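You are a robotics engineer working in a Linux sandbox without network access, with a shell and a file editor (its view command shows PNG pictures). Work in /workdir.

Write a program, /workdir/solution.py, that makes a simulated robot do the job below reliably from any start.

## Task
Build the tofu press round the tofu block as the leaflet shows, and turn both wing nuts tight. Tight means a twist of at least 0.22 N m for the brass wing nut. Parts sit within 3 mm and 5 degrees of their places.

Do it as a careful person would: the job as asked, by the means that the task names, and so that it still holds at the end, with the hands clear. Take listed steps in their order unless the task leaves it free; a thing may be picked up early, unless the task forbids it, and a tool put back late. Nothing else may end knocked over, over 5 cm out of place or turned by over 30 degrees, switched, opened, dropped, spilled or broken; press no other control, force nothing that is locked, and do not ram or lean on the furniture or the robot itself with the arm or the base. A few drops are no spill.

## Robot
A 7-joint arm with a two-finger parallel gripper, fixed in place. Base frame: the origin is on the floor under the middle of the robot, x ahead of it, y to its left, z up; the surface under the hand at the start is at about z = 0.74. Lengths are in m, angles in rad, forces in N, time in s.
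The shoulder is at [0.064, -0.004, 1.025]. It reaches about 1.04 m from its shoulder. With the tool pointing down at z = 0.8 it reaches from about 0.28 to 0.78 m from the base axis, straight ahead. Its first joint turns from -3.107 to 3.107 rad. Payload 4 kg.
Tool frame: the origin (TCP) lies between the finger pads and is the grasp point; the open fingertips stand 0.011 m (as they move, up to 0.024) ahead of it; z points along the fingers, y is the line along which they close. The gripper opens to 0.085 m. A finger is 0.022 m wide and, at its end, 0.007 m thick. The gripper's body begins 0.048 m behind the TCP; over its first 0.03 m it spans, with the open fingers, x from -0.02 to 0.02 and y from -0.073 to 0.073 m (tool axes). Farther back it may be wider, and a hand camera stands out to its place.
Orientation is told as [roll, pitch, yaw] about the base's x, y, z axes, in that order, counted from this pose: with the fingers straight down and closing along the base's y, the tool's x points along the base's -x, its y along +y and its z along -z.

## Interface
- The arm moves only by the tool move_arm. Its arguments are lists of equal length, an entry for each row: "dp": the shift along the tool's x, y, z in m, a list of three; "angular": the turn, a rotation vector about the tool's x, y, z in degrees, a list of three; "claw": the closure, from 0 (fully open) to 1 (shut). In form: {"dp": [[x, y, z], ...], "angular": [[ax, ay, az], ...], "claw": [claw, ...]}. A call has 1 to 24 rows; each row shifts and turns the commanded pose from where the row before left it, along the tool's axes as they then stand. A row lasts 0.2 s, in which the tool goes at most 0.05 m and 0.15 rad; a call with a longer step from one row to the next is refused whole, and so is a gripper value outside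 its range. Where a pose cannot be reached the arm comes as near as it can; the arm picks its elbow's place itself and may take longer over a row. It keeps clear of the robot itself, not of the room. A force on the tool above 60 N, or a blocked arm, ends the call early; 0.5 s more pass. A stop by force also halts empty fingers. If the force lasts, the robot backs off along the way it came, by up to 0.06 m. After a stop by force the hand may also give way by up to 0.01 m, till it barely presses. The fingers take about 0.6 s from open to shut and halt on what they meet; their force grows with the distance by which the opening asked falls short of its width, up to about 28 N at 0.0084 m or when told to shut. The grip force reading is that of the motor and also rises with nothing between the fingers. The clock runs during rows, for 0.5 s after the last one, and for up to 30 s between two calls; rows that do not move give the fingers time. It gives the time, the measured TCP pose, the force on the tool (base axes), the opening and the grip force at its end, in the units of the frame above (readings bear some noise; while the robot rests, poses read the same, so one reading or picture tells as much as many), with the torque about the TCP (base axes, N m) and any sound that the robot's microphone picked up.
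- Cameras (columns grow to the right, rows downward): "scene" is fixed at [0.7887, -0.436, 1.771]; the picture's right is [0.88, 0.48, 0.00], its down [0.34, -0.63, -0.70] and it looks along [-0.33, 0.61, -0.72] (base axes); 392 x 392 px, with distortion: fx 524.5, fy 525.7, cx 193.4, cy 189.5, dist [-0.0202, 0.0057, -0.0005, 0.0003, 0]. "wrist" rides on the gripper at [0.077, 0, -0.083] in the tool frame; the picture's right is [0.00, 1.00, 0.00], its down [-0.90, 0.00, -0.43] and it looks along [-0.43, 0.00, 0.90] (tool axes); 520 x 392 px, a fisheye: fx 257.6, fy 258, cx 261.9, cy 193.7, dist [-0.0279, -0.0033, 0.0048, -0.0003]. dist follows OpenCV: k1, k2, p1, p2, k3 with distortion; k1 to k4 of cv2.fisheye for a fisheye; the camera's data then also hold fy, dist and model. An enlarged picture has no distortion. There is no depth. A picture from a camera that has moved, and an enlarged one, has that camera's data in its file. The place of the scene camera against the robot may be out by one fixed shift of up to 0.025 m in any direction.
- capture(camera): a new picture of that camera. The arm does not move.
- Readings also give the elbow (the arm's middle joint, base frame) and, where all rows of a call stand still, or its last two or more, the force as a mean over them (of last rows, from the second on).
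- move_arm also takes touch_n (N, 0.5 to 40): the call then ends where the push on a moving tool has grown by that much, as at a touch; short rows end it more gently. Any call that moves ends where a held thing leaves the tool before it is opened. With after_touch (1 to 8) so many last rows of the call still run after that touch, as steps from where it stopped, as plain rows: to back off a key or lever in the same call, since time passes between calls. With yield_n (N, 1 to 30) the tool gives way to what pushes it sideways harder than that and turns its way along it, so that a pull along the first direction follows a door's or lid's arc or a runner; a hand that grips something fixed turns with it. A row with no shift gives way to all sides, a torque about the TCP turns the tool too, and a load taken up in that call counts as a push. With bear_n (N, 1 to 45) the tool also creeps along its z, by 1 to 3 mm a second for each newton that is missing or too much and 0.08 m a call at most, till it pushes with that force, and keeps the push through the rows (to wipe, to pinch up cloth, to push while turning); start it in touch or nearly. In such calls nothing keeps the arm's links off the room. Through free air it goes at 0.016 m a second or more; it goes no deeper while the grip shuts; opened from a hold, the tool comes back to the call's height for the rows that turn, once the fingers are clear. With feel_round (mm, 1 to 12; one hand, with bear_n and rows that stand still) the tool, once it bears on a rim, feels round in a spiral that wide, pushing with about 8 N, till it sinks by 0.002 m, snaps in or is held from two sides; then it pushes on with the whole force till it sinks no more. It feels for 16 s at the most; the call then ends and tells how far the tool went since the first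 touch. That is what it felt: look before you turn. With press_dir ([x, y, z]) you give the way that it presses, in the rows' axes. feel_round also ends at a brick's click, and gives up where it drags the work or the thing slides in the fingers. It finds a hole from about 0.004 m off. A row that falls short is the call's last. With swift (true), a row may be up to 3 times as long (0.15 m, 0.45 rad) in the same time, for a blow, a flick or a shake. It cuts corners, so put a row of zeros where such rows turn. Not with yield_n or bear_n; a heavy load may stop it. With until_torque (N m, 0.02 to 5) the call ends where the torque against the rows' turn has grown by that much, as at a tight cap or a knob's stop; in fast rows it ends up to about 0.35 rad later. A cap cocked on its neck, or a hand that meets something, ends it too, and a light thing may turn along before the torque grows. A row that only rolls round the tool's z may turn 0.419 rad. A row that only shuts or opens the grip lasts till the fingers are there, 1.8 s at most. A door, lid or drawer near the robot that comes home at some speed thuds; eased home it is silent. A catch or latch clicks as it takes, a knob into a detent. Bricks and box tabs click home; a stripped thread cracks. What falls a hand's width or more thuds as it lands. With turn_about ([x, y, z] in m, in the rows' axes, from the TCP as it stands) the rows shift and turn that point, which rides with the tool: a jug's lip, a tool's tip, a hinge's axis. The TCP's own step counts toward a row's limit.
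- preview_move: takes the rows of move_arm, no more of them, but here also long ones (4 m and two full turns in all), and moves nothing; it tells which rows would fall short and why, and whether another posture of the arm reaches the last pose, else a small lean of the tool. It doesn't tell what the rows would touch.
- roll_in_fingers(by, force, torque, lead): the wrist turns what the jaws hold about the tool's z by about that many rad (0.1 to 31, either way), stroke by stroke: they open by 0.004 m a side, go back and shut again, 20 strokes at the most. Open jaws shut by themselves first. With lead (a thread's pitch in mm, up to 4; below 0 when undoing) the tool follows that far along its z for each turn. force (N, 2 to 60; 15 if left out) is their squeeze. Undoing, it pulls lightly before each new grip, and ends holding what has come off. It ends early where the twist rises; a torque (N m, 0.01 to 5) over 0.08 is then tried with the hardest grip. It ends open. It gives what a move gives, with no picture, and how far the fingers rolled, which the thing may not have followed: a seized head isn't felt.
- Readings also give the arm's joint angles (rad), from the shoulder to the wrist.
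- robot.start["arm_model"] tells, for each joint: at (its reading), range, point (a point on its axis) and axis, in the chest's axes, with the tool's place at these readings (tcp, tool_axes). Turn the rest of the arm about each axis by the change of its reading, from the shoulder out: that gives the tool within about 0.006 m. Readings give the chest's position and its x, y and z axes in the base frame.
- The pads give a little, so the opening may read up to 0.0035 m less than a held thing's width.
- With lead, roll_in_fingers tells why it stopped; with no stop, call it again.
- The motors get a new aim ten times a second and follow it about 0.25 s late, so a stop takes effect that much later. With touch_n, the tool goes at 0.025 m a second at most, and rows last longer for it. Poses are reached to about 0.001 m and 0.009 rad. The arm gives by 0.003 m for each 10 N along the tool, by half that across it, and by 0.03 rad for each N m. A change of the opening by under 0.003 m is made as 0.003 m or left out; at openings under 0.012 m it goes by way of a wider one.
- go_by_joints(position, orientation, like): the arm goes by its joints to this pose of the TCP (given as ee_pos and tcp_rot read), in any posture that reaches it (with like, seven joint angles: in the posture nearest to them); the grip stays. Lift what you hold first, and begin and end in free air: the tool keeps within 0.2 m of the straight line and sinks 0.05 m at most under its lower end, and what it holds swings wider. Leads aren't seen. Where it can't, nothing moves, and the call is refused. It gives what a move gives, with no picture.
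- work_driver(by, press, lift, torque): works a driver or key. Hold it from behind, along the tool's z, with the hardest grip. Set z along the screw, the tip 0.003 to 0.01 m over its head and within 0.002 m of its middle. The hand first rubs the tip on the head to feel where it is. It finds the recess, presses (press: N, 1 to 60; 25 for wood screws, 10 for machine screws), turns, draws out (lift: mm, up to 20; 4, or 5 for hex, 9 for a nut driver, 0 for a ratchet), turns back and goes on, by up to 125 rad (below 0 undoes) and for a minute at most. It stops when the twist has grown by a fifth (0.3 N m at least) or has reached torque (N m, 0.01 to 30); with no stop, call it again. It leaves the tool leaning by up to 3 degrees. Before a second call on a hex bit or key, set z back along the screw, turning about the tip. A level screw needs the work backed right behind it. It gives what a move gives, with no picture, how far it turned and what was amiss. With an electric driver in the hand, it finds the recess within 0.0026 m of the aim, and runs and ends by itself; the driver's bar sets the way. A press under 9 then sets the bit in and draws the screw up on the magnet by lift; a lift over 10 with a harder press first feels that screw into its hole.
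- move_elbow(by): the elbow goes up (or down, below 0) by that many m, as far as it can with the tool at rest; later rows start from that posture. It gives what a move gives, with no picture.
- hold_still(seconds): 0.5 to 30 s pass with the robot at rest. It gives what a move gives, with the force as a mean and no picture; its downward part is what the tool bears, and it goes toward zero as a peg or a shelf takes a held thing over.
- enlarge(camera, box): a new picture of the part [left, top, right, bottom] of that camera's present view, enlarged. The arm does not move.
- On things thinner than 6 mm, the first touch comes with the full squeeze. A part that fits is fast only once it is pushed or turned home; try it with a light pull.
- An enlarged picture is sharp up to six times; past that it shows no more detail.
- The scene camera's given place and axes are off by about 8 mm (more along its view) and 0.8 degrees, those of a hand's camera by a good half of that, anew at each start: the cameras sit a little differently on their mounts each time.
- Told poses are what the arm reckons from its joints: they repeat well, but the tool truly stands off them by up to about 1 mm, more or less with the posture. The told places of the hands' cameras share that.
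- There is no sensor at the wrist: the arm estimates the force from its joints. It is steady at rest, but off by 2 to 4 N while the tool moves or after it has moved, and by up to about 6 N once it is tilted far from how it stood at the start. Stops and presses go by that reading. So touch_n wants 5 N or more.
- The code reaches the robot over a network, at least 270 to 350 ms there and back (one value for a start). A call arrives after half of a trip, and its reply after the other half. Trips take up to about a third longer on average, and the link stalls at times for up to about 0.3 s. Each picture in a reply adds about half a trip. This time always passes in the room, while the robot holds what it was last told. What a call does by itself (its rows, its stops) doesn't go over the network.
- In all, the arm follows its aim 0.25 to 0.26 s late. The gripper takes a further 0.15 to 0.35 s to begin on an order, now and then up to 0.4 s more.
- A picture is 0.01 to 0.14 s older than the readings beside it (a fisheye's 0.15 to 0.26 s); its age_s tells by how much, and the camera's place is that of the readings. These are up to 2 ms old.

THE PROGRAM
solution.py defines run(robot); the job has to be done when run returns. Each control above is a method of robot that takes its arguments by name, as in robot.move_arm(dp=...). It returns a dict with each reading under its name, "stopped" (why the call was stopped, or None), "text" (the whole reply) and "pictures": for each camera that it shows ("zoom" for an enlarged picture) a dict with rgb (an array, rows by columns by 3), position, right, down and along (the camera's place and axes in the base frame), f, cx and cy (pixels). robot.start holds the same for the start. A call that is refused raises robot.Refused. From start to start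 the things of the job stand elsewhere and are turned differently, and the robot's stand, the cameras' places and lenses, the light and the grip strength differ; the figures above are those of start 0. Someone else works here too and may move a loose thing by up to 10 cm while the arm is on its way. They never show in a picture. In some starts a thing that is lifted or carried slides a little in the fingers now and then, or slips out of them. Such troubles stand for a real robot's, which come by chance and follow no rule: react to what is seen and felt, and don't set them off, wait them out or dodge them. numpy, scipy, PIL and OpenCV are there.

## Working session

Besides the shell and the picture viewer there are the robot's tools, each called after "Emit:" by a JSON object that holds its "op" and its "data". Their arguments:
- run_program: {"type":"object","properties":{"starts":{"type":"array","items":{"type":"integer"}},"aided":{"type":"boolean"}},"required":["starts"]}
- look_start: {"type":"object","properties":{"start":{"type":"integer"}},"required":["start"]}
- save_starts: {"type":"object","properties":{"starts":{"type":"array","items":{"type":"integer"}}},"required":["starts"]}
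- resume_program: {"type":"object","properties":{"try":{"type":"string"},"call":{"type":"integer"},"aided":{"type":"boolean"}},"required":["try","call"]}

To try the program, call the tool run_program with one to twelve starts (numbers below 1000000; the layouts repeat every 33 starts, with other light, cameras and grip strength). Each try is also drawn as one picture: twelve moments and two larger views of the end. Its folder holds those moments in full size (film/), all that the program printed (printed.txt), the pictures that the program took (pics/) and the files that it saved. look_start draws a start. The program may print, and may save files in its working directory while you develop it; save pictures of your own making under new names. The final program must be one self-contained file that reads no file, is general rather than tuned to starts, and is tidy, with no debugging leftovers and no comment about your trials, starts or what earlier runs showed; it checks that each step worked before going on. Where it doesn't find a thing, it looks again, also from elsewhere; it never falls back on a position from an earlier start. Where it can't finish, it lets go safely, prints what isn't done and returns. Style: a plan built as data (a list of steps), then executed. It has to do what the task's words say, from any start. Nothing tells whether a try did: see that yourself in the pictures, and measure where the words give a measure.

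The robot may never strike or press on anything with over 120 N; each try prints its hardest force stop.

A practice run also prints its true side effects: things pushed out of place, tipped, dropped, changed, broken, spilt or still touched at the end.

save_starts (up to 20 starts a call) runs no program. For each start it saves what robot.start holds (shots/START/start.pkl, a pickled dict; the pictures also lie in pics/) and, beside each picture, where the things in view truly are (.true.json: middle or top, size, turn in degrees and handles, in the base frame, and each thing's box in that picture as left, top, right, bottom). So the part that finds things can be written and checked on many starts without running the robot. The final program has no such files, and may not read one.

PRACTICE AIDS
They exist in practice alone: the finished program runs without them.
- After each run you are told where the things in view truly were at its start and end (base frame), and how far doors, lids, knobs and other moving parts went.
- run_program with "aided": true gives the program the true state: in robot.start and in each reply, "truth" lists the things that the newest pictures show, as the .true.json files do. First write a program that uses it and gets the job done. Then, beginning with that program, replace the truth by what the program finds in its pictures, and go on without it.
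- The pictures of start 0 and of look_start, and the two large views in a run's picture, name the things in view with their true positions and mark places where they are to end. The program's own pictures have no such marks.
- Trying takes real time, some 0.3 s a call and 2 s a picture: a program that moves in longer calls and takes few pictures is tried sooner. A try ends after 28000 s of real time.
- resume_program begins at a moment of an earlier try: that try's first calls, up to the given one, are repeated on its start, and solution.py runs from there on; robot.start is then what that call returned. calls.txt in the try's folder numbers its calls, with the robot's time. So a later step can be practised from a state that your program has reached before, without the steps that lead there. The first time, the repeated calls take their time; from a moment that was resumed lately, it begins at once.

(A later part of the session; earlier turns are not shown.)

```bash
cd /workdir && cat src/a_geom.py src/a_kinds.py
```

```text
"""Builds the tofu press as its leaflet shows and turns both wing nuts tight.

Parts are found by colour, then measured by fitting the edges of their shapes to the hand
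camera's pictures. The job is the list PLAN at the end of this file; each step is checked.
"""
import collections
import functools
import itertools
from dataclasses import dataclass

import cv2
import numpy as np
from scipy import ndimage
from scipy.optimize import least_squares
from scipy.spatial import ConvexHull
from scipy.spatial.distance import cdist
from scipy.spatial.transform import Rotation

MM = 1e-3
DEG = np.pi / 180
TABLE_Z = 0.74
WIDEST = 0.0853
UP = np.array([0.0, 0.0, 1.0])


class Trouble(Exception):
    """Something did not go as it should; the step may be tried again."""


# ---------------------------------------------------------------- poses

def pose(shift=(0, 0, 0), turn=(0, 0, 0)):
    """A 4x4 pose from a shift and a rotation vector."""
    T = np.eye(4)
    T[:3, :3] = Rotation.from_rotvec(turn).as_matrix()
    T[:3, 3] = shift
    return T


def shift(x=0.0, y=0.0, z=0.0):
    return pose((x, y, z))


def turn(x=0.0, y=0.0, z=0.0):
    return pose(turn=(x, y, z))


def inv(T):
    out = np.eye(4)
    out[:3, :3] = T[:3, :3].T
    out[:3, 3] = -T[:3, :3].T @ T[:3, 3]
    return out


def apply(T, points):
    return np.asarray(points, float) @ T[:3, :3].T + T[:3, 3]


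def spread(poses, points):
    """The points at each of many poses."""
    return points @ poses[:, :3, :3].transpose(0, 2, 1) + poses[:, None, :3, 3]


def twist(T):
    """Shift and rotation vector of a pose, as six numbers."""
    return np.r_[T[:3, 3], Rotation.from_matrix(T[:3, :3]).as_rotvec()]


def norm(v):
    return np.linalg.norm(v, axis=-1)


def unit(v):
    return v / (norm(v)[..., None] + 1e-12)


def wrap(angle):
    return (angle + np.pi) % (2 * np.pi) - np.pi


def heading(T):
    return np.arctan2(T[1, 0], T[0, 0])


def on_table(x, y, yaw):
    return pose((x, y, TABLE_Z), (0, 0, yaw))


def lifted(T, height):
    return shift(z=height) @ T


SAME = np.eye(4)
DOWN = turn(y=np.pi)
HALF_TURN = turn(z=np.pi)


# ---------------------------------------------------------------- shapes

class Prism:
    """A convex outline drawn out along one axis; a round one shows no edges along its side."""

    def __init__(self, outline, low, high, axis=2, smooth=False):
        outline = np.array(outline, float) * MM
        across = np.eye(3)[[k for k in range(3) if k != axis]]
        along = np.eye(3)[axis]
        ring = outline @ across
        following = np.roll(ring, -1, axis=0)
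        sides = unit(np.cross(following - ring, along))
        sides *= np.sign(((ring - ring.mean(0)) * sides).sum(1))[:, None]
        low, high = along * low * MM, along * high * MM
        self.normals = np.vstack([sides, along, -along])
        self.offsets = np.r_[(sides * ring).sum(1), high @ along, -low @ along]
        self.corners = np.vstack([ring + low, ring + high])
        self.edges = []
        for i in range(len(ring)):
            self.edges += [(ring[i] + high, following[i] + high, sides[i], along, False),
                           (ring[i] + low, following[i] + low, sides[i], -along, False),
                           (ring[i] + low, ring[i] + high, sides[i], sides[i - 1], smooth)]

    def distance(self, points):
        """A lower bound of the distance from the surface, below zero inside."""
        return (points @ self.normals.T - self.offsets).max(-1)

    def hides(self, eye, points, grown=0.0):
        room = self.offsets + grown - self.normals @ eye
        rate = (points - eye) @ self.normals.T
        reach = room / np.where(abs(rate) < 1e-12, 1e-12, rate)
        enter = np.where(rate < 0, reach, 0).max(1)
        leave = np.where(rate >= 0, reach, 1).min(1)
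        return np.maximum(enter, 0) < np.minimum(leave, 1)

    def tops(self, T, spots, grown):
        """The height of its top over each spot when it stands at T; zero beside it."""
        normals = self.normals @ T[:3, :3].T
        room = self.offsets + grown + normals @ T[:3, 3] - spots @ normals[:, :2].T
        heights = room / np.where(abs(normals[:, 2]) < 1e-9, 1e-9, normals[:, 2])
        upward = normals[:, 2] > -1e-9
        top = heights[..., upward].min(-1)
        return np.where(top > heights[..., ~upward].max(-1), top, 0)

    def skin(self, spacing):
        """Points spread over its surface."""
        low, high = self.corners.min(0), self.corners.max(0)
        axes = [np.linspace(a, b, int((b - a) / spacing) + 2) for a, b in zip(low, high)]
        grid = np.stack(np.meshgrid(*axes), -1).reshape(-1, 3)
        edges = [np.linspace(a, b, int(norm(b - a) / spacing) + 2) for a, b, *_ in self.edges]
        return np.vstack([grid[abs(self.distance(grid) + 0.2 * spacing) < 0.21 * spacing]] + edges)


def box(x0, x1, y0, y1, z0, z1):
    return Prism([(x0, y0), (x1, y0), (x1, y1), (x0, y1)], z0, z1)


def circle(x, y, radius, count=32):
    angles = np.arange(count) * 2 * np.pi / count
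    return np.c_[x + radius * np.cos(angles), y + radius * np.sin(angles)]


def rod(x, radius, z0, z1):
    return Prism(circle(x, 0, radius), z0, z1, smooth=True)


class Shape:
    """A union of prisms, given in mm, with points sampled along its outer edges.

    The origin is in the middle of the underside. `holes` are (x, radius, z) of the rims of bores,
    `lines` are the x of lines across the top, and `bevel` is the radius of the rounded edges.
    """

    def __init__(self, prisms, holes=(), lines=(), spacing=3.0, bevel=0.5):
        self.prisms, self.spacing, self.bevel = prisms, spacing * MM, bevel * MM
        corners = np.vstack([p.corners for p in prisms])
        self.low, self.high = corners.min(0), corners.max(0)
        self.middle, self.size = (self.low + self.high) / 2, self.high - self.low
        self.corners = np.array(list(itertools.product(*zip(self.low, self.high))))
        rows = self._samples([edge for p in prisms for edge in p.edges])
        points, first, second = rows[:, :3], rows[:, 6:9], rows[:, 9:12]
        outer = np.ones(len(rows), bool)
        for probe in (first - second, second - first, first + second):
            outer &= self.distance(points + 0.1 * MM * unit(probe)) > 0
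        rims = [(np.r_[x * MM, self.low[1], self.high[2]], np.r_[x * MM, self.high[1:]], UP, UP, False) for x in lines]
        for x, radius, z in holes:
            ring = np.c_[circle(x, 0, radius, 16), np.full(16, z)] * MM
            face = np.array([0, 0, np.sign(z * MM - self.high[2] / 4)])
            rims += [(a, b, face, unit(ring.mean(0) - (a + b) / 2), False)
                     for a, b in zip(ring, np.roll(ring, -1, axis=0))]
        rows = np.vstack([rows[outer]] + ([self._samples(rims)] if rims else []))
        self.points, self.tangents, self.first, self.second = np.split(rows[:, :12], 4, axis=1)
        self.smooth, self.lengths = rows[:, 12] > 0, rows[:, 13]

    def _samples(self, edges):
        rows = []
        for a, b, first, second, smooth in edges:
            length = norm(b - a)
            count = max(1, round(length / self.spacing))
            for t in (np.arange(count) + 0.5) / count:
                rows.append(np.r_[a + t * (b - a), (b - a) / length, first, second, smooth, length / count])
        return np.array(rows)

    def distance(self, points):
        return np.min([p.distance(points) for p in self.prisms], axis=0)

    def hides(self, eye, points, grown=0.0):
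        return np.any([p.hides(eye, points, grown) for p in self.prisms], axis=0)


def mirrored(make):
    return [make(-1), make(1)]


def tofu_block(width):
    return Shape([box(-44, 44, -width / 2, width / 2, 0, 40)], bevel=2.0)


def notched_board(half, notch, solid, prongs):
    """A board with two notches 13 mm wide; `solid` and `prongs` are spans of height."""
    return Shape([box(-half, half, -6, 6, *solid), box(6.5 - notch, notch - 6.5, -6, 6, *prongs)]
                 + mirrored(lambda s: box(s * (notch + 6.5), s * half, -6, 6, *prongs)))


BED_TOP, GROOVE_FLOOR, RECESS_FLOOR, SHOULDER, STUD_TOP, STUD_X = 22, 14, 18, 104, 130.5, 88
WING_SPAN, WING_TIPS = 46 * MM, np.array([0, 0, 18.65 * MM])
WING = [(8, 2.8), (15.7, 6.3), (23, 14.3), (23, 23), (15, 24), (8, 13)]

BED = Shape(
    [box(-105, 105, -62, 62, 0, GROOVE_FLOOR), box(-46.5, 46.5, -26.5, 26.5, GROOVE_FLOOR, RECESS_FLOOR)]
    + mirrored(lambda s: box(-105, 105, s * 42.5, s * 62, GROOVE_FLOOR, BED_TOP))
    + mirrored(lambda s: box(s * 72.5, s * 105, -42.5, 42.5, GROOVE_FLOOR, BED_TOP))
    + mirrored(lambda s: box(s * 46.5, s * 72.5, -29.5, 29.5, GROOVE_FLOOR, BED_TOP))
    + mirrored(lambda s: box(-46.5, 46.5, s * 26.5, s * 29.5, GROOVE_FLOOR, BED_TOP))
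    + mirrored(lambda s: rod(s * STUD_X, 7.3, BED_TOP, SHOULDER))
    + mirrored(lambda s: rod(s * STUD_X, 4, SHOULDER, STUD_TOP - 0.6)), bevel=0.8)
DRAIN = Shape([box(-45.5, 45.5, -25.5, 25.5, 0, 14)], bevel=1.2,
              lines=[x + side for x in np.linspace(-34, 34, 6) for side in (-1.6, 1.6)])
TOFU = tofu_block(52)
LONG = notched_board(72, 54, (0, 38), (38, 68))
SHORT = notched_board(54, 36, (30, 60), (0, 30))
LID = Shape([box(-46.5, 46.5, -28.5, 28.5, 0, 8), box(-61, 61, -11, 11, 8, 30)])
BAR = Shape([box(-104, 104, -14, 14, 0, 14)], holes=[(s * STUD_X, 4.5, z) for s in (-1, 1) for z in (0, 14)])
NUT = Shape([rod(0, 9, 0, 12.5)] + mirrored(lambda s: Prism([(s * x, z) for x, z in WING], -2.5, 2.5, axis=1)),
            holes=[(0, 4.3, 0), (0, 4.3, 12.5)], spacing=1.5)
DISH = Shape([box(-69, 69, -49, 49, 0, 5)] + mirrored(lambda s: box(-68, 68, s * 49, s * 55, 5, 11))
             + mirrored(lambda s: box(s * 69, s * 75, -48, 48, 5, 11)), bevel=2.0)
RACK = Shape([box(-65, 65, -94, 94, 0, 6)]
             + [box(-65, 65, y + s * 6.5, y + s * 13, 6, 18) for y in (-75, -25, 25, 75) for s in (-1, 1)])
LEAFLET = Shape([Prism([(-97, 0), (97, 0), (97, 265)], -210, 210, axis=0)], spacing=8.0)


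def fingertip(opening):
    """How far the fingertips stand ahead of the TCP."""
    return np.sqrt(0.0571 ** 2 - (opening / 2 - 0.005) ** 2) * 0.94 - 0.0294


class Hand:
    """The fingers, their links, the gripper's body and its cameras, in the tool frame."""

    def __init__(self, opening):
        y, z = opening / 2 / MM, fingertip(opening) / MM
        pad = [(y, z), (y + 7.5, z), (y + 13, z - 14), (y + 14, z - 44), (y, z - 38)]
        link = [(y + 1, z - 38), (y + 28, z - 43), (y + 34, z - 51), (57 + y / 3, -66), (57, -90), (6, -90)]
        self.fingers = (mirrored(lambda s: Prism([(s * a, b) for a, b in pad], -11, 11, axis=0))
                        + mirrored(lambda s: Prism([(s * a, b) for a, b in link], -16, 16, axis=0))
                        + [box(-20, 20, -40, 40, -110, -54)])
        self.prisms = self.fingers + [box(56, 104, -20, 20, -119, -74), box(26, 95, -53, 53, -180, -125),
                                      box(-66, -31, -22, 22, -139, -76), box(-44, 44, -44, 44, -330, -100)]
        self.corners = np.vstack([p.corners for p in self.prisms])
        points = np.vstack([p.skin((5 if k < 2 else 10) * MM) for k, p in enumerate(self.prisms)])
        self.points = points[self.distance(points) > -3 * MM]

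    def distance(self, points):
        return np.min([p.distance(points) for p in self.prisms], axis=0)


@functools.lru_cache(maxsize=None)
def hand_of_width(millimetres):
    return Hand(millimetres * MM)


def hand(opening):
    return hand_of_width(round(min(opening, WIDEST) / MM))


# ---------------------------------------------------------------- the parts and how they can be held

@dataclass(frozen=True, eq=False)
class Grip:
    """The tool's pose on a part, the part's width there, and how ill that grip suits it."""
    tool: np.ndarray
    width: float
    cost: float = 0.0

    def askew(self, angle):
        """The tool's pose if it is tipped sideways about the pads, so that the part must tip to meet them."""
        pads = shift(z=fingertip(self.width) - 5 * MM)
        return self.tool @ pads @ turn(x=angle) @ inv(pads)


def grips_from_above(width, tips, offset=0, lean=0, axes=SAME, cost=0.0):
    """Both grips with the fingertips `tips` mm over the underside, moved and leant towards the camera."""
    return [Grip(side @ axes @ shift(-offset * MM, 0, tips * MM) @ turn(y=-lean * DEG) @ DOWN
                 @ shift(z=-fingertip(width * MM)), width * MM, cost) for side in (SAME, HALF_TURN)]


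def grips_all_round(shape, low, high, axis):
    """Grips on two opposite faces of a box (mm) in a shape, from every side, with enough of the pads on them."""
    middle, half = np.add(high, low) / 2, np.subtract(high, low) / 2
    width, flat = 2 * half[axis] * MM, [k for k in range(3) if k != axis]
    axes = (turn(z=np.pi / 2), SAME, turn(x=np.pi / 2))[axis]
    pad = np.array(list(itertools.product(np.arange(-10.5, 11), [0], np.arange(-34.5, 0))))
    centre, needed, grips = shape.middle / MM - middle, min(60, 2 * np.prod(half[flat])), []
    for angle, side in itertools.product(np.arange(0, 360, 15) * DEG, (SAME, HALF_TURN)):
        frame = axes @ turn(y=angle) @ side
        ahead, short = np.sign(frame[:3, 2] + 1e-6), 2 + 11 * abs(frame[:3, 0])
        deepest = ahead * centre + shape.size / 2 / MM - short
        depths = [np.unique(np.minimum([7 - h, h + 6, h - short[k], *(d for d in range(-32, 33, 16) if abs(d) < h)],
                                       deepest[k]).round()) if k != axis else [0] for k, h in enumerate(half)]
        for tips in ahead * list(itertools.product(*depths)):
            points = (apply(frame, pad) + tips)[:, flat]
            touching = points[(abs(points) < half[flat]).all(1)]
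            if len(touching) >= needed:
                cost = 3 * needed / len(touching) + norm(touching.mean(0) - centre[flat]) / 25
                grips.append(Grip(shift(*(middle + tips) * MM) @ frame @ shift(z=-fingertip(width)), width, cost))
    return grips


def wing_pinches():
    """Grips on a nut's wing tips, at every lean and as deep as the table allows in each of its rests."""
    grips = []
    for angle, lean, side in itertools.product(np.arange(4) * np.pi / 2, np.arange(-60, 61, 7.5) * DEG, (SAME, HALF_TURN)):
        rest, slope = turn(x=angle), np.array([abs(np.sin(lean)), np.cos(lean)])
        room = rest[2, :3] @ WING_TIPS - apply(rest, NUT.points)[:, 2].min() - 1.4 * MM
        across = min(11 * MM, room / slope.sum())
        depth = min((room - across * slope[0]) / slope[1], 17 * MM)
        tool = (shift(*WING_TIPS) @ inv(rest) @ QUARTER_TURN @ side @ turn(y=lean) @ DOWN
                @ shift(np.sign(lean) * (11 * MM - across), 0, depth - fingertip(WING_SPAN)))
        grips.append(Grip(tool, WING_SPAN, 12 * MM / depth))
    return grips


class GripSet:
    def __init__(self, grips):
        self.all = grips
        self.tools, self.costs = np.array([g.tool for g in grips]), np.array([g.cost for g in grips])
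        self.corners = np.array([hand(g.width).corners for g in grips])


@dataclass(frozen=True, eq=False)
class Kind:
    """A sort of thing: `grips` serve to fit it, `pinches` to move it or turn it over."""
    name: str
    shape: Shape
    material: str
    count: int = 1
    grips: tuple = ()
    pinches: tuple = ()
    rests: tuple = (SAME,)
    reversible: bool = False
    squeeze: float = np.inf
    stand: "Kind" = None

    def fitting(self):
        return GripSet(self.grips)

    def handling(self):
        grips = [g for pinch in self.pinches for g in grips_all_round(self.shape, *pinch)]
        grips += wing_pinches() if self.shape is NUT else []
        return GripSet(self.grips + [g for g in grips if hand(g.width + 3 * MM).distance(
            apply(inv(g.tool), self.shape.points)).min() > 0])

    def resting(self, rest, x, y, yaw):
        """The pose with its middle over x, y, lying on the table in that way."""
        T = turn(z=yaw) @ rest @ pose(-self.shape.middle)
        return shift(x, y, TABLE_Z - apply(T, self.shape.points)[:, 2].min()) @ T


ON_FACE, ON_END, OVER = turn(x=np.pi / 2), turn(y=np.pi / 2), turn(x=np.pi)
QUARTER_TURN = turn(z=np.pi / 2)

ANY_SIDE = (SAME, ON_END, ON_FACE, OVER)

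PRESS_BED = Kind("press bed", BED, "steel")
BOARD_RACK = Kind("rack", RACK, "dark wood")
TOFU_DISH = Kind("dish", DISH, "blue")
LEAFLET_STAND = Kind("leaflet", LEAFLET, "white")
DRAIN_BOARD = Kind("drain board", DRAIN, "red wood", 1, grips_from_above(52, 5, 18, -15),
                   [((-45, -26, 0), (45, 26, 14), 1), ((-45, -26, 0), (45, 26, 14), 2)], ANY_SIDE)
TOFU_BLOCK = Kind("tofu", TOFU, "white", 1, grips_from_above(52, 7),
                  [((-44, -26, 0), (44, 26, 40), 1), ((-44, -26, 0), (44, 26, 40), 2)], ANY_SIDE[:3],
                  reversible=True, squeeze=5 * MM, stand=TOFU_DISH)
LONG_BOARD = Kind("long board", LONG, "pale wood", 2, grips_from_above(12, 53, 9),
                  [((-47, -6, 0), (47, 6, 68), 1), ((-47, -6, 0), (47, 6, 68), 2)], ANY_SIDE, stand=BOARD_RACK)
SHORT_BOARD = Kind("short board", SHORT, "pale wood", 2,
                   grips_from_above(12, 44, 15, 12) + grips_from_above(12, 44, -15, -12, cost=0.7),
                   [((-54, -6, 30), (54, 6, 60), 1), ((-29, -6, 0), (29, 6, 60), 1), ((-29, -6, 0), (29, 6, 60), 2)],
                   ANY_SIDE, stand=BOARD_RACK)
PRESS_LID = Kind("lid", LID, "pale wood", 1, grips_from_above(22, 12),
                 [((-61, -11, 8), (61, 11, 30), 1), ((-46, -28.5, 0), (46, 28.5, 8), 1), ((-46, -11, 0), (46, 11, 30), 2)],
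                 (SAME, ON_END, OVER))
CROSS_BAR = Kind("cross bar", BAR, "dark wood", 1, grips_from_above(28, 3),
                 [((-80, -14, 0), (80, 14, 14), 1), ((-80, -14, 0), (80, 14, 14), 2)], (SAME, ON_FACE), reversible=True)
WING_NUT = Kind("wing nut", NUT, "brass", 2,
                [grip for lean in (0, -13, -22)
                 for grip in grips_from_above(46, 2 - lean / 5, 0, lean, QUARTER_TURN, abs(lean) / 15)],
                [((-3, -9, 0), (3, 9, 12.5), 1)], (ON_FACE, SAME, OVER))
SCENE = (PRESS_BED, LEAFLET_STAND, TOFU_BLOCK, DRAIN_BOARD, CROSS_BAR, PRESS_LID, LONG_BOARD, SHORT_BOARD,
         WING_NUT, BOARD_RACK, TOFU_DISH)


@dataclass(frozen=True, eq=False)
class Seat:
    """A part's place in the bed's frame; it starts to go in `entry` above that, one end first if `snug`."""
    name: str
    kind: Kind
    place: np.ndarray
    entry: float
    snug: bool = False

    @property
    def places(self):
        return [self.place @ turn(z=angle * DEG) for angle in range(0, 360, 30 if self.kind is WING_NUT else 180)]

    @property
    def slack(self):
        return sigmas(2, 2, 7, 8, 8, 180) if self.kind is WING_NUT else sigmas(2.2, 2.2, 2.2, 3.5, 3.5, 3.5)


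def misfit(shape, actual, wanted):
    """How far the middle of a shape is from where it should be, and how far it is turned."""
    return twist(inv(wanted @ pose(shape.middle)) @ actual @ pose(shape.middle))


class Thing:
    """One thing. Its pose is None while unknown, and in the tool frame while it is held."""

    def __init__(self, kind, place=None):
        self.kind, self.name, self.shape, self.pose = kind, kind.name, kind.shape, place
        self.held, self.seat, self.tight = False, None, False

    @property
    def middle(self):
        return apply(self.pose, self.shape.middle)
```

```bash
cd /workdir && cat src/b_vision.py
```

```text
# ---------------------------------------------------------------- pictures and edge fitting

BLOOM, CREASE = 0.5, 0.5
WIDE_REACH = (3, 2, 1.2, 0.8, 0.6, 0.5)


class Camera:
    """The hand camera: its lens, where it is said to sit, and the error found in that."""

    def __init__(self, picture, tool):
        self.lens = picture
        self.mount = inv(tool) @ told_pose(picture)
        self.error = np.eye(4)

    def at(self, tool):
        return tool @ self.mount @ self.error


def told_pose(picture):
    T = np.eye(4)
    axes = np.array([picture["right"], picture["down"], picture["along"]], float).T
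    T[:3, :3] = Rotation.from_matrix(axes).as_matrix()
    T[:3, 3] = picture["position"]
    return T


def to_pixels(lens, points):
    """Pixels of points given in the camera's frame."""
    x, y, z = np.moveaxis(points, -1, 0)
    if lens.get("model") == "fisheye":
        radius = np.hypot(x, y) + 1e-12
        angle = np.minimum(np.arctan2(radius, z), 1.5)
        scale = angle * np.polyval(np.r_[lens["dist"][::-1], 1], angle ** 2) / radius
    else:
        scale = 1 / np.maximum(z, 1e-4)
    return np.stack([lens["f"] * x * scale + lens["cx"], lens.get("fy", lens["f"]) * y * scale + lens["cy"]], -1)


def in_picture(lens, pixels, margin):
    height, width = lens["rgb"].shape[:2]
    inside = ((pixels >= margin) & (pixels <= np.array([width, height]) - 1 - margin)).all(-1)
    if lens.get("model") == "fisheye":
        inside &= norm(pixels - [lens["cx"], lens["cy"]]) < 0.5 * width - margin
    return inside


class View:
    """One picture of the hand camera, with the pose and the opening of the hand."""

    def __init__(self, picture, camera, opening):
        self.lens, self.camera = picture, camera
        self.tool = told_pose(picture) @ inv(camera.mount)
        self.hand = hand(opening).fingers
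        self.rgb = cv2.GaussianBlur(picture["rgb"].astype(np.float32), (0, 0), 0.6)
        self.tone = 40 * np.log(self.rgb + 40)

    @property
    def eye(self):
        return self.camera.at(self.tool)

    def world(self, thing):
        return self.tool @ thing.pose if thing.held else thing.pose

    def pixels(self, points):
        return to_pixels(self.lens, apply(inv(self.eye), points))

    def sample(self, image, pixels):
        flat = pixels.reshape(len(pixels), -1, 2).astype(np.float32)
        values = cv2.remap(image, flat[..., 0], flat[..., 1], cv2.INTER_LINEAR, borderMode=cv2.BORDER_REPLICATE)
        return values.reshape(pixels.shape[:-1] + image.shape[2:])

    def sees(self, points, things=(), margin=4):
        """Which points are in the picture and hidden neither by the hand nor by the things."""
        eye = self.eye[:3, 3]
        seen = in_picture(self.lens, self.pixels(points), margin)
        solids = [(self.tool, prism, 1.5 * MM) for prism in self.hand]
        solids += [(self.world(t), t.shape, 0.0) for t in things if t.pose is not None]
        for T, solid, grown in solids:
            back = inv(T)
            seen[seen] = ~solid.hides(apply(back, eye), apply(back, points[seen]), grown)
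        return seen


class Edges:
    """The visible edge points of a thing in a view, and the contrast across each of them."""
    STEP = 0.5

    def __init__(self, view, thing, things, reach):
        shape, T, eye = thing.shape, view.world(thing), view.eye
        sight = unit(apply(inv(T), eye[:3, 3]) - shape.points)
        a, b = (shape.first * sight).sum(1), (shape.second * sight).sum(1)
        outline = a * b < 0
        corner = unit(shape.first + shape.second)
        grazing = unit(np.cross(shape.tangents, sight))
        grazing *= np.sign((grazing * corner).sum(1))[:, None]
        bevel = np.where(shape.smooth, 0, shape.bevel)[:, None]
        local = shape.points + bevel * (np.where(outline[:, None], grazing, corner) - np.sqrt(2) * corner)
        keep = np.where(shape.smooth, outline, np.maximum(a, b) > 0.02)
        keep &= abs((shape.tangents * sight).sum(1)) < 0.97
        keep[keep] = view.sees(apply(T, shape.points[keep] + 0.15 * MM * corner[keep]), things)
        self.view, self.thing, self.count = view, thing, int(keep.sum())
        if not self.count:
            return
        local, self.outline, self.lengths = local[keep], outline[keep], shape.lengths[keep]
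        points = apply(T, local)
        self.at = view.pixels(points)
        slope = np.stack([(view.pixels(points + 1e-5 * axis) - self.at) / 1e-5 for axis in np.eye(3)], -1)
        along = unit(np.einsum("nij,nj->ni", slope, shape.tangents[keep] @ T[:3, :3].T))
        self.across = np.c_[-along[:, 1], along[:, 0]]
        push = np.einsum("ni,nij->nj", self.across, slope)
        self.scale = norm(push)
        own, seen = push @ T[:3, :3], push @ eye[:3, :3]
        self.by_thing = np.c_[own, np.cross(local - shape.middle, own)]
        self.by_bloom = np.sign((own * grazing[keep]).sum(1)) * self.outline
        self.by_camera = -np.c_[seen, np.cross(apply(inv(eye), points), seen)]
        span = int(np.clip(reach * np.median(self.scale), 3, 70) / self.STEP)
        self.offsets = np.arange(-span, span + 1) * self.STEP
        steps = np.arange(-span - 2, span + 3) * self.STEP
        width = np.clip(self.lengths * self.scale / 2, 1, 5)[:, None, None, None]
        grid = (self.at[:, None, None] + steps[None, :, None, None] * self.across[:, None, None]
                + np.linspace(-1, 1, 5)[None, None, :, None] * width * along[:, None, None])
        profile = view.sample(view.tone, grid).mean(2)
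        self.contrast = norm(profile[:, 4:] - profile[:, :-4])

    def peaks(self, reach):
        """For each point the offset in pixels of the likeliest edge nearby, and its contrast."""
        c = self.contrast
        near = np.exp(-0.5 * (self.offsets[1:-1] / np.maximum(reach * self.scale, 1.5)[:, None] / 0.6) ** 2)
        crest = (c[:, 1:-1] >= c[:, :-2]) & (c[:, 1:-1] > c[:, 2:])
        rows, best = np.arange(len(c)), np.argmax(crest * np.sqrt(c[:, 1:-1]) * near, axis=1) + 1
        left, top, right = c[rows, best - 1], c[rows, best], c[rows, best + 1]
        fine = np.clip(0.5 * (left - right) / np.minimum(left - 2 * top + right, -1e-6), -0.5, 0.5)
        return self.offsets[best] + fine * self.STEP, top * crest[rows, best - 1]

    def support(self, moves):
        """How much contrast lies under the edges after each of these small moves of the thing."""
        strength = self.contrast / (self.contrast + 6)
        strength = (strength - strength.mean(1, keepdims=True)) * self.lengths[:, None]
        index = np.rint((moves @ self.by_thing.T - self.offsets[0]) / self.STEP).astype(int)
        return strength[np.arange(self.count), np.clip(index, 0, len(self.offsets) - 1)].sum(1)


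def nudge(thing, move):
    """Moves a thing by a small twist about its middle, in its own axes."""
    middle = pose(thing.shape.middle)
    thing.pose = thing.pose @ middle @ pose(move[:3], move[3:]) @ inv(middle)


def visible_edges(views, thing, things, reach):
    edges = [Edges(view, thing, things, reach) for view in views]
    return [e for e in edges if e.count]


def sweep(views, thing, things, directions):
    """Tries a grid of moves along the given twists (each at full range) and takes the best."""
    directions = np.array(directions, float)
    reach = norm(directions[:, :3]).max() + norm(directions[:, 3:]).max() * norm(thing.shape.size) / 3
    edges = visible_edges(views, thing, things, 1.3 * reach)
    if not edges:
        return
    steps = np.linspace(-1, 1, 17)
    moves = np.array(list(itertools.product(steps, repeat=len(directions)))) @ directions
    for e in edges:
        blur = reach / 16 * np.median(e.scale) / e.STEP
        e.contrast = ndimage.maximum_filter1d(e.contrast, 2 * int(blur / 2) + 1, axis=1)
    nudge(thing, moves[np.argmax(sum(e.support(moves) for e in edges))])


def fit(views, free, things, camera_sigma=None, reaches=WIDE_REACH[1:]):
    """Refines poses so that the things' edges lie on those in the pictures.

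    `free` maps each thing to how far it may be off, as six sigmas in its own axes. With
    `camera_sigma` the camera's error is refined too. Returns, for each thing, the share of its
    visible outline that was found and the length of that outline.
    """
    own = [np.r_[sigma, BLOOM] for sigma in free.values()]
    sigmas = np.concatenate(own + ([camera_sigma] if camera_sigma is not None else []))
    moved = np.zeros(len(sigmas))
    for reach in np.array(reaches) * MM:
        rows, misses, weights, noises, found = [], [], [], [], {}
        for k, thing in enumerate(free):
            hit = total = 0.0
            for e in visible_edges(views, thing, things, 1.5 * reach):
                miss, contrast = e.peaks(reach)
                noise = np.hypot(0.3, 0.12 * MM * e.scale)
                row = np.zeros((e.count, len(sigmas)))
                row[:, 7 * k:7 * k + 7] = np.c_[e.by_thing, e.by_bloom]
                if camera_sigma is not None:
                    row[:, -6:] = e.by_camera
                miss = miss - e.by_bloom * moved[7 * k + 6]
                trust = contrast ** 2 / (contrast ** 2 + 16) * np.where(e.outline, 1, CREASE)
                rows.append(row)
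                misses.append(miss)
                weights.append(trust * e.lengths / (15 * MM) / noise ** 2)
                noises.append(np.maximum(1.5 * noise, 0.3 * reach * e.scale))
                hit += e.lengths[e.outline & (contrast > 2) & (abs(miss) < 3 * noise)].sum()
                total += e.lengths[e.outline].sum()
            found[thing] = (hit / max(total, 1e-9), total)
        if not rows:
            break
        rows, misses, weights, noises = map(np.concatenate, (rows, misses, weights, noises))
        step = np.zeros(len(sigmas))
        for _ in range(8):
            w = weights / (1 + ((misses - rows @ step) / noises) ** 2) ** 2
            step = np.linalg.solve(rows.T @ (rows * w[:, None]) + np.diag(sigmas ** -2.0),
                                   rows.T @ (w * misses) - moved / sigmas ** 2)
        moved += step
        for k, thing in enumerate(free):
            nudge(thing, step[7 * k:7 * k + 6])
        if camera_sigma is not None:
            views[0].camera.error = views[0].camera.error @ pose(step[-6:-3], step[-3:])
    fit.bloom = moved[6::7]
    return found


def sigmas(x, y, z, roll, pitch, yaw):
    """Six uncertainties, given in mm and degrees."""
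    return np.r_[np.array([x, y, z]) * MM, np.array([roll, pitch, yaw]) * DEG]


def in_plane(normal, sliding, leaving, spinning, tipping):
    """Uncertainties (mm, degrees) of a thing that can slide and spin on a plane with this normal."""
    along = abs(normal) > 0.7
    return sigmas(*np.where(along, leaving, sliding), *np.where(along, spinning, tipping))


def track(views, thing, things, otherwise=None):
    """Follows a thing that may have slid on the table or between the pads; tells how well it fits.

    `otherwise` is another pose that it may have, with any small turn.
    """
    first, normal, second = thing.pose[:3, :3] if thing.held else thing.pose[[0, 2, 1], :3]
    before, sigma, zero = thing.pose, in_plane(normal, 4, 0.3, 5, 0.3), np.zeros(3)
    results = [(fit(views, {thing: sigma}, things)[thing][0], thing.pose)]
    for distance, angle in ((6 * MM, 7 * DEG), (13 * MM, 14 * DEG), (22 * MM, 14 * DEG)):
        thing.pose = before
        sweep(views, thing, things, [np.r_[first * distance, zero], np.r_[second * distance, zero],
                                     np.r_[zero, normal * angle]])
        results.append((fit(views, {thing: sigma}, things)[thing][0] - 4 * distance, thing.pose))
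    thing.pose = before if otherwise is None else otherwise
    share = fit(views, {thing: sigmas(2, 2, 2, 5, 5, 5)}, things, reaches=WIDE_REACH)[thing][0]
    results.append((share - 0.12 * (otherwise is None), thing.pose))
    share, thing.pose = max(results, key=lambda result: result[0])
    return share
```

```bash
cd /workdir && cat src/c_find.py
```

```text
# ---------------------------------------------------------------- finding things

# Brightness, redness and yellowness against the table's, in shade and in light.
MATERIALS = {
    "table": ((-0.35, 0.02, 0.03), (0.2, -0.02, -0.03)),
    "steel": ((-0.5, -0.08, -0.08), (0.1, -0.1, -0.12)),
    "white": ((0.3, -0.13, -0.13), (0.85, -0.17, -0.16)),
    "blue": ((-0.6, -0.25, -0.3), (0.1, -0.45, -0.5)),
    "brass": ((-0.3, 0.07, 0.35), (-0.5, 0.16, 0.95)),
    "pale wood": ((-0.4, 0.05, 0.19), (0.7, -0.08, 0.02)),
    "red wood": ((-0.35, 0.25, 0.16), (0.0, 0.22, 0.12)),
    "dark wood": ((-0.3, 0.13, 0.04), (-1.6, 0.1, 0.07)),
}
CAMERA_PLAY = sigmas(5, 5, 5, 0.5, 0.5, 0.5)
FOUND = 0.6
TINT_SPREAD = np.array([0.2, 0.035, 0.05], np.float32)


def tints(rgb):
    light = np.log(rgb + 12)
    return np.stack([light.mean(-1), light[..., 0] - light[..., 1], light[..., 1] - light[..., 2]], -1)


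def square(middle, half, count):
    """A grid of points on the table."""
    steps = np.linspace(-half, half, count)
    x, y = np.meshgrid(middle[0] + steps, middle[1] + steps, indexing="ij")
    return np.stack([x, y, np.full_like(x, TABLE_Z)], -1)


def table_tint(samples, guess):
    """The middle of the samples that have about the guessed hue."""
    for _ in range(3):
        alike = norm((samples - guess)[:, 1:]) < 0.045
        guess = np.median(samples[alike], axis=0) if alike.any() else guess
    return guess


class Relief:
    """A map of the heights of the things on the table, each grown by a margin."""
    CELL, HALF = 2.5 * MM, 1.25

    def __init__(self, things, margin=4 * MM):
        self.spots = square((0, 0), self.HALF, round(2 * self.HALF / self.CELL) + 1)[..., :2]
        self.heights = np.full(self.spots.shape[:2], TABLE_Z)
        for thing in things:
            if thing.pose is not None and not thing.held:
                corners = apply(thing.pose, thing.shape.corners)
                low, high = self.cells(np.array([corners.min(0) - 3 * margin, corners.max(0) + 3 * margin]))
                area = np.s_[low[0]:high[0] + 1, low[1]:high[1] + 1]
                tops = [prism.tops(thing.pose, self.spots[area], margin) for prism in thing.shape.prisms]
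                self.heights[area] = np.max(tops + [self.heights[area]], axis=0)

    def cells(self, points):
        return np.clip(np.rint((points[..., :2] + self.HALF) / self.CELL).astype(int), 0, len(self.heights) - 1)

    def under(self, points):
        cells = self.cells(points)
        return self.heights[cells[..., 0], cells[..., 1]]

    def clears(self, points):
        return (points[..., 2] > self.under(points) - 1e-4).all(-1)

    def free_spots(self, middle, rim, near, count=8):
        """Roomy places well inside the rim and within easy reach of the arm, each with a toll."""
        spots = self.spots[::4, ::4]
        room = ndimage.distance_transform_edt(self.heights[::4, ::4] <= TABLE_Z) * 4 * self.CELL
        usable = (abs(norm(spots - middle) - 0.48) < 0.14) & (inside(rim, spots) > 0) & (room > 0.035)
        room = np.clip(np.minimum(room, inside(rim, spots) + 0.05), 0.01, 0.13)
        tolls = np.where(usable, 0.25 / room + 4 * norm(spots - near[:2]), np.inf)
        while count and tolls.min() < np.inf:
            best = np.unravel_index(np.argmin(tolls), tolls.shape)
            yield spots[best], tolls[best]
            tolls[norm(spots - spots[best]) < 0.08] = np.inf
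            count -= 1


def inside(rim, points):
    """How far points lie inside a convex rim, seen from above."""
    return -(points[..., :2] @ rim[:, :2].T + rim[:, 2]).max(-1)


class Overhead:
    """A view thrown onto the table top, with the materials and the edges in it marked."""
    SIZE = 440

    def __init__(self, view, table, load=None):
        self.view, self.eye = view, view.eye[:3, 3]
        axis, lens = view.eye[:3, 2], view.lens
        distance = (TABLE_Z - self.eye[2]) / axis[2]
        half = distance * min(0.6 * lens["rgb"].shape[1] / lens["f"], 1)
        spots = square(self.eye + distance * axis, half, self.SIZE)
        self.corner, self.cell = spots[0, 0, :2], 2 * half / (self.SIZE - 1)
        self.seen = view.sees(spots.reshape(-1, 3), [load] if load else []).reshape(spots.shape[:2])
        self.seen &= unit(self.eye - spots)[..., 2] > 0.55
        self.seen[[0, -1]] = self.seen[:, [0, -1]] = False
        pixels = view.pixels(spots)
        tint = tints(view.sample(view.rgb, pixels))
        tint = (tint - table_tint(tint[self.seen][::7], table).astype(np.float32)) / TINT_SPREAD
        likeness = {}
        for name, ends in MATERIALS.items():
            shade, light = np.array(ends, np.float32) / TINT_SPREAD
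            along = np.clip((tint - shade) @ (light - shade) / norm(light - shade) ** 2, 0, 1)
            likeness[name] = (2 + ((tint - shade - along[..., None] * (light - shade)) ** 2).sum(-1)) ** -3
        total = sum(likeness.values()) + 20 ** -3
        self.materials = {name: (value / total * self.seen).astype(np.float16) for name, value in likeness.items()}
        tone = view.sample(view.tone, pixels)
        dx, dy = np.gradient(tone, axis=(0, 1))
        power = (dx ** 2 + dy ** 2).sum(-1)
        crest = (power / (ndimage.maximum_filter(power, 3) + 1e-6)) ** 3 * self.seen / (power + 1.5)
        self.edges = np.dstack([(dy ** 2 - dx ** 2).sum(-1) * crest, -2 * (dx * dy).sum(-1) * crest])

    def shadow(self, points):
        """Where in the grid the rays through these points meet the table."""
        stretch = (self.eye[2] - TABLE_Z) / np.maximum(self.eye[2] - points[..., 2:], 0.02)
        return (self.eye[:2] - self.corner + (points[..., :2] - self.eye[:2]) * stretch) / self.cell

    def pick(self, image, points):
        cells = np.clip(self.shadow(points) + 0.5, 0, self.SIZE - 1).astype(int)
        return image[cells[..., 0], cells[..., 1]]

    def evidence(self, kind, known, blur):
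        """Maps of what is seen, of the kind's material and of the way that edges run.

        Known things count less; a thing that is not a part lies under them, so they hide it.
        """
        novel = np.ones(self.seen.shape, np.float32)
        for thing in known:
            for prism in thing.shape.prisms:
                corners = self.shadow(apply(thing.pose, prism.corners))[:, ::-1]
                cv2.fillConvexPoly(novel, cv2.convexHull(np.rint(corners).astype(np.int32)),
                                   0.6 if kind.grips and thing.kind is not LEAFLET_STAND else 0)
        sigma, seen = max(blur / self.cell, 0.8), self.seen & (novel > 0)
        colour = cv2.GaussianBlur(self.materials[kind.material] * novel, (0, 0), sigma)
        edges = cv2.GaussianBlur(self.edges, (0, 0), sigma) * 1.6 * sigma
        edges *= (novel / np.maximum(norm(edges), 1))[..., None]
        return np.dstack([seen, colour * seen, edges])


def table_rim(overheads):
    """The table top's outline, as the lines that bound it."""
    spots = square((0, 0), 1.1, 221)
    seen = sum(o.pick(o.seen, spots).astype(int) for o in overheads)
    table = sum(o.pick(o.materials["table"], spots) for o in overheads)
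    patches, _ = ndimage.label(ndimage.binary_opening(table > np.maximum(0.6 * seen, 1.1), iterations=2))
    sizes = np.bincount(patches[patches > 0], minlength=2)
    if sizes.max() < 300:
        raise Trouble("the table cannot be made out")
    return ConvexHull(spots[(sizes > 0.1 * sizes.max())[patches]][:, :2]).equations


class Search:
    """Guesses many poses for a thing, rests them on what is known, and improves the best of them."""

    def __init__(self, kind, overheads, things, random, habit):
        self.kind, self.overheads, self.random, self.habit = kind, overheads, random, habit
        self.known = [t for t in things if t.pose is not None and not t.held]
        self.relief = Relief(self.known if kind.grips else [], 0)
        self.relief.heights = ndimage.minimum_filter(self.relief.heights, 3)
        if any(t.kind is kind.stand and t.pose is None for t in things):
            self.relief.heights = np.maximum(self.relief.heights, TABLE_Z + kind.stand.shape.prisms[0].corners[-1, 2])
        shape = kind.shape
        core = random.uniform(shape.low, shape.high, (3000, 3))
        self.core = core[shape.distance(core) < -MM][:40]
        self.marks = random.choice(len(shape.points), 150, replace=False, p=shape.lengths / shape.lengths.sum())
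        self.grain = np.clip(norm(shape.size) / 30, 3 * MM, 7 * MM)

    def focus(self, blur):
        self.maps = [o.evidence(self.kind, self.known, blur) for o in self.overheads]

    def rested(self, poses):
        points = spread(poses, self.kind.shape.points[self.marks])
        poses[:, 2, 3] += (self.relief.under(points) - points[..., 2]).max(1)
        return poses

    def scores(self, poses, count=150):
        shape, marks = self.kind.shape, self.marks[:count]
        points, core = spread(poses, shape.points[marks]), spread(poses, self.core[:count // 3])
        tangents = spread(poses, shape.tangents[marks]) - poses[:, None, :3, 3]
        sums = np.zeros((4, len(poses)))
        for overhead, maps in zip(self.overheads, self.maps):
            colour = overhead.pick(maps, core)
            rows = colour[..., 0].any(1)
            eyes = np.einsum("ni,nij->nj", overhead.eye - poses[rows, :3, 3], poses[rows, :3, :3])
            a, b = (eyes @ n[marks].T - (n * shape.points)[marks].sum(1) for n in (shape.first, shape.second))
            edge, away = overhead.pick(maps, points[rows]), points[rows] - overhead.eye
            x, y = np.moveaxis(tangents[rows, :, :2] - away[..., :2] * tangents[rows, :, 2:] / away[..., 2:], -1, 0)
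            outline, crease = edge[..., 0] * (a * b < 0), edge[..., 0] * ((a > 0) & (b > 0) & ~shape.smooth[marks])
            agreement = (edge[..., 2] * (x * x - y * y) + edge[..., 3] * 2 * x * y) / (x * x + y * y + 0.05)
            sums[:2] += colour[..., 1].mean(1), colour[..., 0].mean(1)
            sums[2:, rows] += ((outline + CREASE * crease) * agreement).mean(1), outline.mean(1)
        usual = poses[:, 2, :3] @ self.kind.rests[0][2, :3] > 0.98
        return 0.6 * sums[0] / (sums[1] + 0.3) + sums[2] / (sums[3] + 0.15) + self.habit * usual

    def guesses(self, spots, count, tumbled):
        """Poses that cover places where the thing's material is seen from several sides."""
        rise = self.random.uniform(0, min(self.kind.shape.size[2], 0.04), len(spots))
        seeds = np.c_[spots[:, :2], self.relief.under(spots) + rise]
        seen, colour = sum(o.pick(maps, seeds)[:, :2] for o, maps in zip(self.overheads, self.maps)).T
        chance = (colour / (seen + 0.5)).astype(float) ** 4 * (seeds[:, 2] < TABLE_Z + 0.17) + 1e-12
        seeds = seeds[self.random.choice(len(seeds), count, p=chance / chance.sum())]
        poses = np.array(self.kind.rests)[self.random.integers(len(self.kind.rests), size=count)]
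        if tumbled:
            poses[:, :3, :3] = Rotation.from_quat(self.random.normal(size=(count, 4))).as_matrix()
        poses = self.turned(poses, self.random.uniform(-np.pi, np.pi, (count, 1)) * [0, 0, 1])
        anchors = self.core[self.random.integers(len(self.core), size=count)]
        poses[:, :3, 3] = seeds - np.einsum("nij,nj->ni", poses[:, :3, :3], anchors)
        return self.rested(poses)

    def turned(self, poses, turns):
        """The poses, each turned about the thing's middle."""
        moved = poses.copy()
        moved[:, :3, :3] = Rotation.from_rotvec(turns).as_matrix() @ poses[:, :3, :3]
        moved[:, :3, 3] += (poses - moved)[:, :3, :3] @ self.kind.shape.middle
        return moved

    def fittest(self, poses, scores, count, crowding):
        """The best poses, though not too many that are alike."""
        order = np.argsort(-scores)[:5 * count]
        x, z = poses[order, :3, 0], poses[order, :3, 2]
        traits = np.c_[spread(poses[order], self.kind.shape.middle[None])[:, 0] / (3 * self.grain),
                       1.5 * z, 2 * (x[:, :, None] * x[:, None]).reshape(-1, 9)]
        rivals = np.tril(cdist(traits, traits) < 1, -1).sum(1)
        return poses[order[np.argsort(crowding * np.sqrt(rivals) - scores[order])[:count]]]

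    def best(self, spots, tumbled):
        """A few different poses that fit well."""
        self.focus(self.grain)
        poses = self.guesses(spots, 12000 if tumbled else 5000, tumbled)
        scores = np.concatenate([self.scores(part, 60) for part in np.array_split(poses, 6)])
        for keep, stride in ((250, 1.5), (80, 0.8), (30, 0.4), (15, 0.2)):
            poses = self.fittest(poses, scores, keep, 0.06)
            self.focus(min(stride, 1) * self.grain)
            scores, broods = self.scores(poses), 600 // keep
            for _ in range(8 if tumbled else 4):
                steps = self.random.normal(size=(keep * broods, 5)) * self.random.random((keep * broods, 5))
                steps *= 2 * stride * self.grain
                turns = steps[:, 2:] * [2 * tumbled, 2 * tumbled, 1] * 3 / norm(self.kind.shape.size)
                young = self.turned(np.repeat(poses, broods, axis=0), turns)
                young[:, :2, 3] += steps[:, :2]
                fitness = self.scores(self.rested(young)).reshape(keep, broods)
                better = fitness.max(1) > scores
                poses[better] = young.reshape(keep, broods, 4, 4)[better, fitness.argmax(1)[better]]
                scores = np.maximum(scores, fitness.max(1))
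        return self.fittest(poses, scores, 4, 1)


def locate(thing, overheads, things, spots, random, tumbled=False, hints=()):
    """Gives a thing the pose that fits the views best; tells the share of its outline found there."""
    thing.pose = None
    search, views = Search(thing.kind, overheads, things, random, 0.02 if tumbled else 0.1), [o.view for o in overheads]
    guesses = [(T, bool(thing.kind.grips)) for T in hints] + [(T, False) for T in search.best(spots, False)]
    if tumbled and thing.kind.grips:
        guesses += [(T, True) for T in search.best(spots, True)]
    results = []
    for thing.pose, free in guesses:
        play = sigmas(3, 3, 3, 5, 5, 5) if free else in_plane(thing.pose[2, :3], 3, 0.5, 3, 0.3)
        share = fit(views, {thing: play}, things, reaches=(4, 3, 2, 1.2, 0.8))[thing][0]
        results.append((share + search.scores(thing.pose[None])[0] - 0.04 * free, thing.pose))
        note("    cand", thing.name, free, results[-1][0], share, tw(thing.pose))
    merit, thing.pose = max(results, key=lambda result: result[0])
    if thing.kind.reversible and thing.pose[2, 2] < 0:
        nudge(thing, np.r_[0, 0, 0, np.pi, 0, 0])
    return merit


def calibrate(views, thing, things):
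    """Finds the camera's error from views of one thing from several sides."""
    camera, guess, sightings = views[0].camera, thing.pose, []
    for view in views:
        thing.pose = guess
        if view.sees(apply(guess, thing.shape.points)).mean() < 0.8:
            continue
        sweep([view], thing, things, [sigmas(14, 0, 0, 0, 0, 0), sigmas(0, 14, 0, 0, 0, 0), sigmas(0, 0, 0, 0, 0, 3)])
        share = fit([view], {thing: sigmas(5, 5, 5, 0.5, 0.5, 2)}, things, reaches=(5, 4, 3, 2, 1.2, 0.8))[thing][0]
        note("  sighting", share, tw(inv(guess) @ thing.pose))
        if share > 0.4:
            sightings.append((view.tool @ camera.mount, inv(view.eye) @ thing.pose))
    if len(sightings) < 4:
        raise Trouble(f"the {thing.name} cannot be made out")

    def poses(x):
        return pose(x[:3], x[3:6]), on_table(*guess[:2, 3] + x[6:8], heading(guess) + x[8])

    def misses(x):
        error, place = poses(x)
        corners = thing.shape.corners[::2]
        gaps = [apply(eye @ error @ seen, corners) - apply(place, corners) for eye, seen in sightings]
        return np.r_[np.ravel(gaps) / MM, x[:6] / CAMERA_PLAY]

    camera.error, thing.pose = poses(least_squares(misses, np.zeros(9), loss="soft_l1", x_scale=MM).x)
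    note("  coarse", tw(camera.error))
    for reaches in ((3, 2, 1.5, 1), (2, 1.2, 0.8, 0.6, 0.5)):
        share = fit(views, {thing: sigmas(2, 2, 0.1, 0.03, 0.03, 1)}, things, CAMERA_PLAY, reaches)[thing][0]
    note("  fine", tw(camera.error), share)
    if share < FOUND:
        raise Trouble("the hand camera's error cannot be measured")
```

```bash
cd /workdir && cat src/d_arm.py
```

```text
# ---------------------------------------------------------------- the arm

class Kinematics:
    """The arm with its elbow up, as two links and a ball wrist."""

    def __init__(self, start):
        model = start["arm_model"]
        points, axes = np.array(model["point"]), np.array(model["axis"])
        self.limits = np.array(model["range"])
        self.shoulder = np.array(start["chest position"]) + [*points[0, :2], points[1, 2]]
        self.upper = abs((points[3] - points[1]) @ axes[2])
        self.fore = abs((points[5] - points[3]) @ axes[4])
        self.hand = abs((np.array(model["tcp"]) - points[5]) @ axes[6])
        self.near, self.far = self.span(self.limits[3, 1] - 0.06), self.span(0.25)

    def span(self, elbow):
        return np.sqrt(self.upper ** 2 + self.fore ** 2 + 2 * self.upper * self.fore * np.cos(elbow))

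    def wrist(self, tool):
        return tool[..., :3, 3] - self.hand * tool[..., :3, 2] - self.shoulder

    def bends(self, wrist):
        """The shoulder's swing and lean and the elbow's angle that bring the wrist nearest to a place."""
        span = np.clip(norm(wrist), self.near, self.far)
        elbow = np.arccos((span ** 2 - self.upper ** 2 - self.fore ** 2) / (2 * self.upper * self.fore))
        lean = np.arctan2(norm(wrist[..., :2]), wrist[..., 2]) - np.arcsin(self.fore * np.sin(elbow) / span)
        return np.arctan2(wrist[..., 1], wrist[..., 0]), lean, elbow

    def joints(self, tool):
        """The joint angles for one tool pose or many; they are NaN where it is out of reach."""
        wrist = self.wrist(tool)
        swing, lean, elbow = self.bends(wrist)
        side = np.stack([-np.sin(swing), np.cos(swing), 0 * swing], -1)
        along = np.stack([np.sin(lean + elbow) * np.cos(swing), np.sin(lean + elbow) * np.sin(swing),
                          np.cos(lean + elbow)], -1)
        R = np.stack([np.cross(side, along), side, along], -2) @ tool[..., :3, :3]
        way = np.where(R[..., 0, 2] > -0.18 * abs(R[..., 1, 2]), 1, -1)
        q = np.stack([swing, lean, 0 * swing, elbow, -np.arctan2(way * R[..., 1, 2], way * R[..., 0, 2]),
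                      way * np.arccos(np.clip(R[..., 2, 2], -1, 1)),
                      np.arctan2(way * R[..., 2, 1], way * R[..., 2, 0])], -1)
        free = ((q > self.limits[:, 0] + 0.05) & (q < self.limits[:, 1] - 0.05)).all(-1)
        free &= (abs(norm(wrist) - self.span(elbow)) < 1e-6) & (abs(q[..., 6]) < self.limits[6, 1] - 0.15)
        return np.where(free[..., None], q, np.nan)

    def reaches(self, tool):
        return np.isfinite(self.joints(tool)[..., 0])

    def tool(self, q):
        elbow = pose(self.shoulder) @ turn(z=q[0]) @ turn(y=q[1]) @ shift(z=self.upper) @ turn(y=q[3])
        return (elbow @ shift(z=self.fore) @ turn(z=-q[4]) @ turn(y=q[5]) @ turn(z=np.pi - q[6])
                @ shift(z=self.hand))

    def tool_at(self, q, place):
        """The tool's pose at a place, with the wrist's joints as they are in q."""
        q = q.copy()
        for _ in range(10):
            tool = self.tool(q)
            tool[:3, 3] = place
            q[[0, 1, 3]] = (q[[0, 1, 3]] + self.bends(self.wrist(tool))) / 2
        return tool

    def within_reach(self, tool, radius=np.inf):
        """The pose, moved level towards or away from the shoulder as far as the arm needs."""
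        wrist = self.wrist(tool)
        out = norm(wrist[..., :2])
        least, most = (np.sqrt(np.maximum(span ** 2 - wrist[..., 2] ** 2, 0.03)) for span in (self.near, self.far))
        moved = tool.copy()
        moved[..., :2, 3] += unit(wrist[..., :2]) * (np.clip(np.minimum(out, radius), least, most) - out)[..., None]
        return moved

    def tipped(self, tool, pivot, angle):
        """The pose, tipped about a point so that the wrist comes nearer to the shoulder."""
        axis = unit(np.cross(pivot - self.shoulder, UP))
        return shift(*pivot) @ turn(*axis * angle) @ shift(*-pivot) @ tool


def between(a, b, count):
    """Poses on the straight way from a to b, without a itself."""
    move = twist(inv(a) @ b)
    return [a @ pose(move[:3] * t, move[3:] * t) for t in np.arange(1, count + 1) / count]


def row_count(a, b, step, angle):
    move = twist(inv(a) @ b)
    return max(1, int(np.ceil(max(norm(move[:3]) / step, norm(move[3:]) / angle))))


class Arm:
    """Moves and readings. Rows count from the commanded pose, `aim`, which the tool keeps near."""
    PLAY = np.r_[np.full(3, 0.5 * MM), np.full(3, 0.25 * DEG)]
    STILL = np.zeros(6)

    def __init__(self, robot):
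        self.robot, self.kin, self.claw, self.dropped = robot, Kinematics(robot.start), 0.0, False
        self.read(robot.start)
        self.aim = self.tool

    def read(self, reply):
        self.tool = pose(reply["ee_pos"], Rotation.from_euler("xyz", reply["tcp_rot"]).as_rotvec()) @ DOWN
        self.opening, self.angles = reply["opening"], np.array(reply["joint angles"])
        self.force = np.array(reply.get("mean force", reply["wrist_force"]))
        self.torque = np.array(reply["wrist_torque"])
        self.stopped = reply["stopped"]
        self.dropped |= "left the tool" in (self.stopped or "")

    def send(self, rows, **options):
        """Runs rows given as twists; False if they were stopped early."""
        for part in np.array_split(np.array(rows), -(-len(rows) // 24)):
            self.read(self.robot.move_arm(dp=part[:, :3].tolist(), angular=(part[:, 3:] / DEG).tolist(),
                                          claw=[self.claw] * len(part), **options))
            if self.stopped:
                self.aim = self.tool
                return False
            for row in part:
                self.aim = self.aim @ pose(row[:3], row[3:])
        if not options:
            ahead = np.clip(twist(inv(self.tool) @ self.aim), -self.PLAY, self.PLAY)
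            self.aim = self.tool @ pose(ahead[:3], ahead[3:])
        return True

    def follow(self, poses, step=0.03, angle=7 * DEG, **options):
        way = [self.aim]
        for goal in poses:
            way += between(way[-1], goal, row_count(way[-1], goal, step, angle))
        return self.send([twist(inv(a) @ b) for a, b in zip(way, way[1:])] + [self.STILL] * 2, **options)

    def rest(self, seconds=0.5):
        self.read(self.robot.hold_still(seconds=seconds))

    def grip(self, opening):
        self.claw = float(np.clip(1 - opening / WIDEST, 0, 1))
        self.send([self.STILL])
        self.dropped = False

    def take_posture(self, goal):
        """Goes to a pose in free air by the joints, ending with the elbow up."""
        try:
            self.read(self.robot.go_by_joints(
                position=goal[:3, 3].tolist(), like=self.kin.joints(goal).tolist(),
                orientation=Rotation.from_matrix((goal @ DOWN)[:3, :3]).as_euler("xyz").tolist()))
        except self.robot.Refused:
            return False
        self.aim = self.tool if self.stopped else goal
        return True
```

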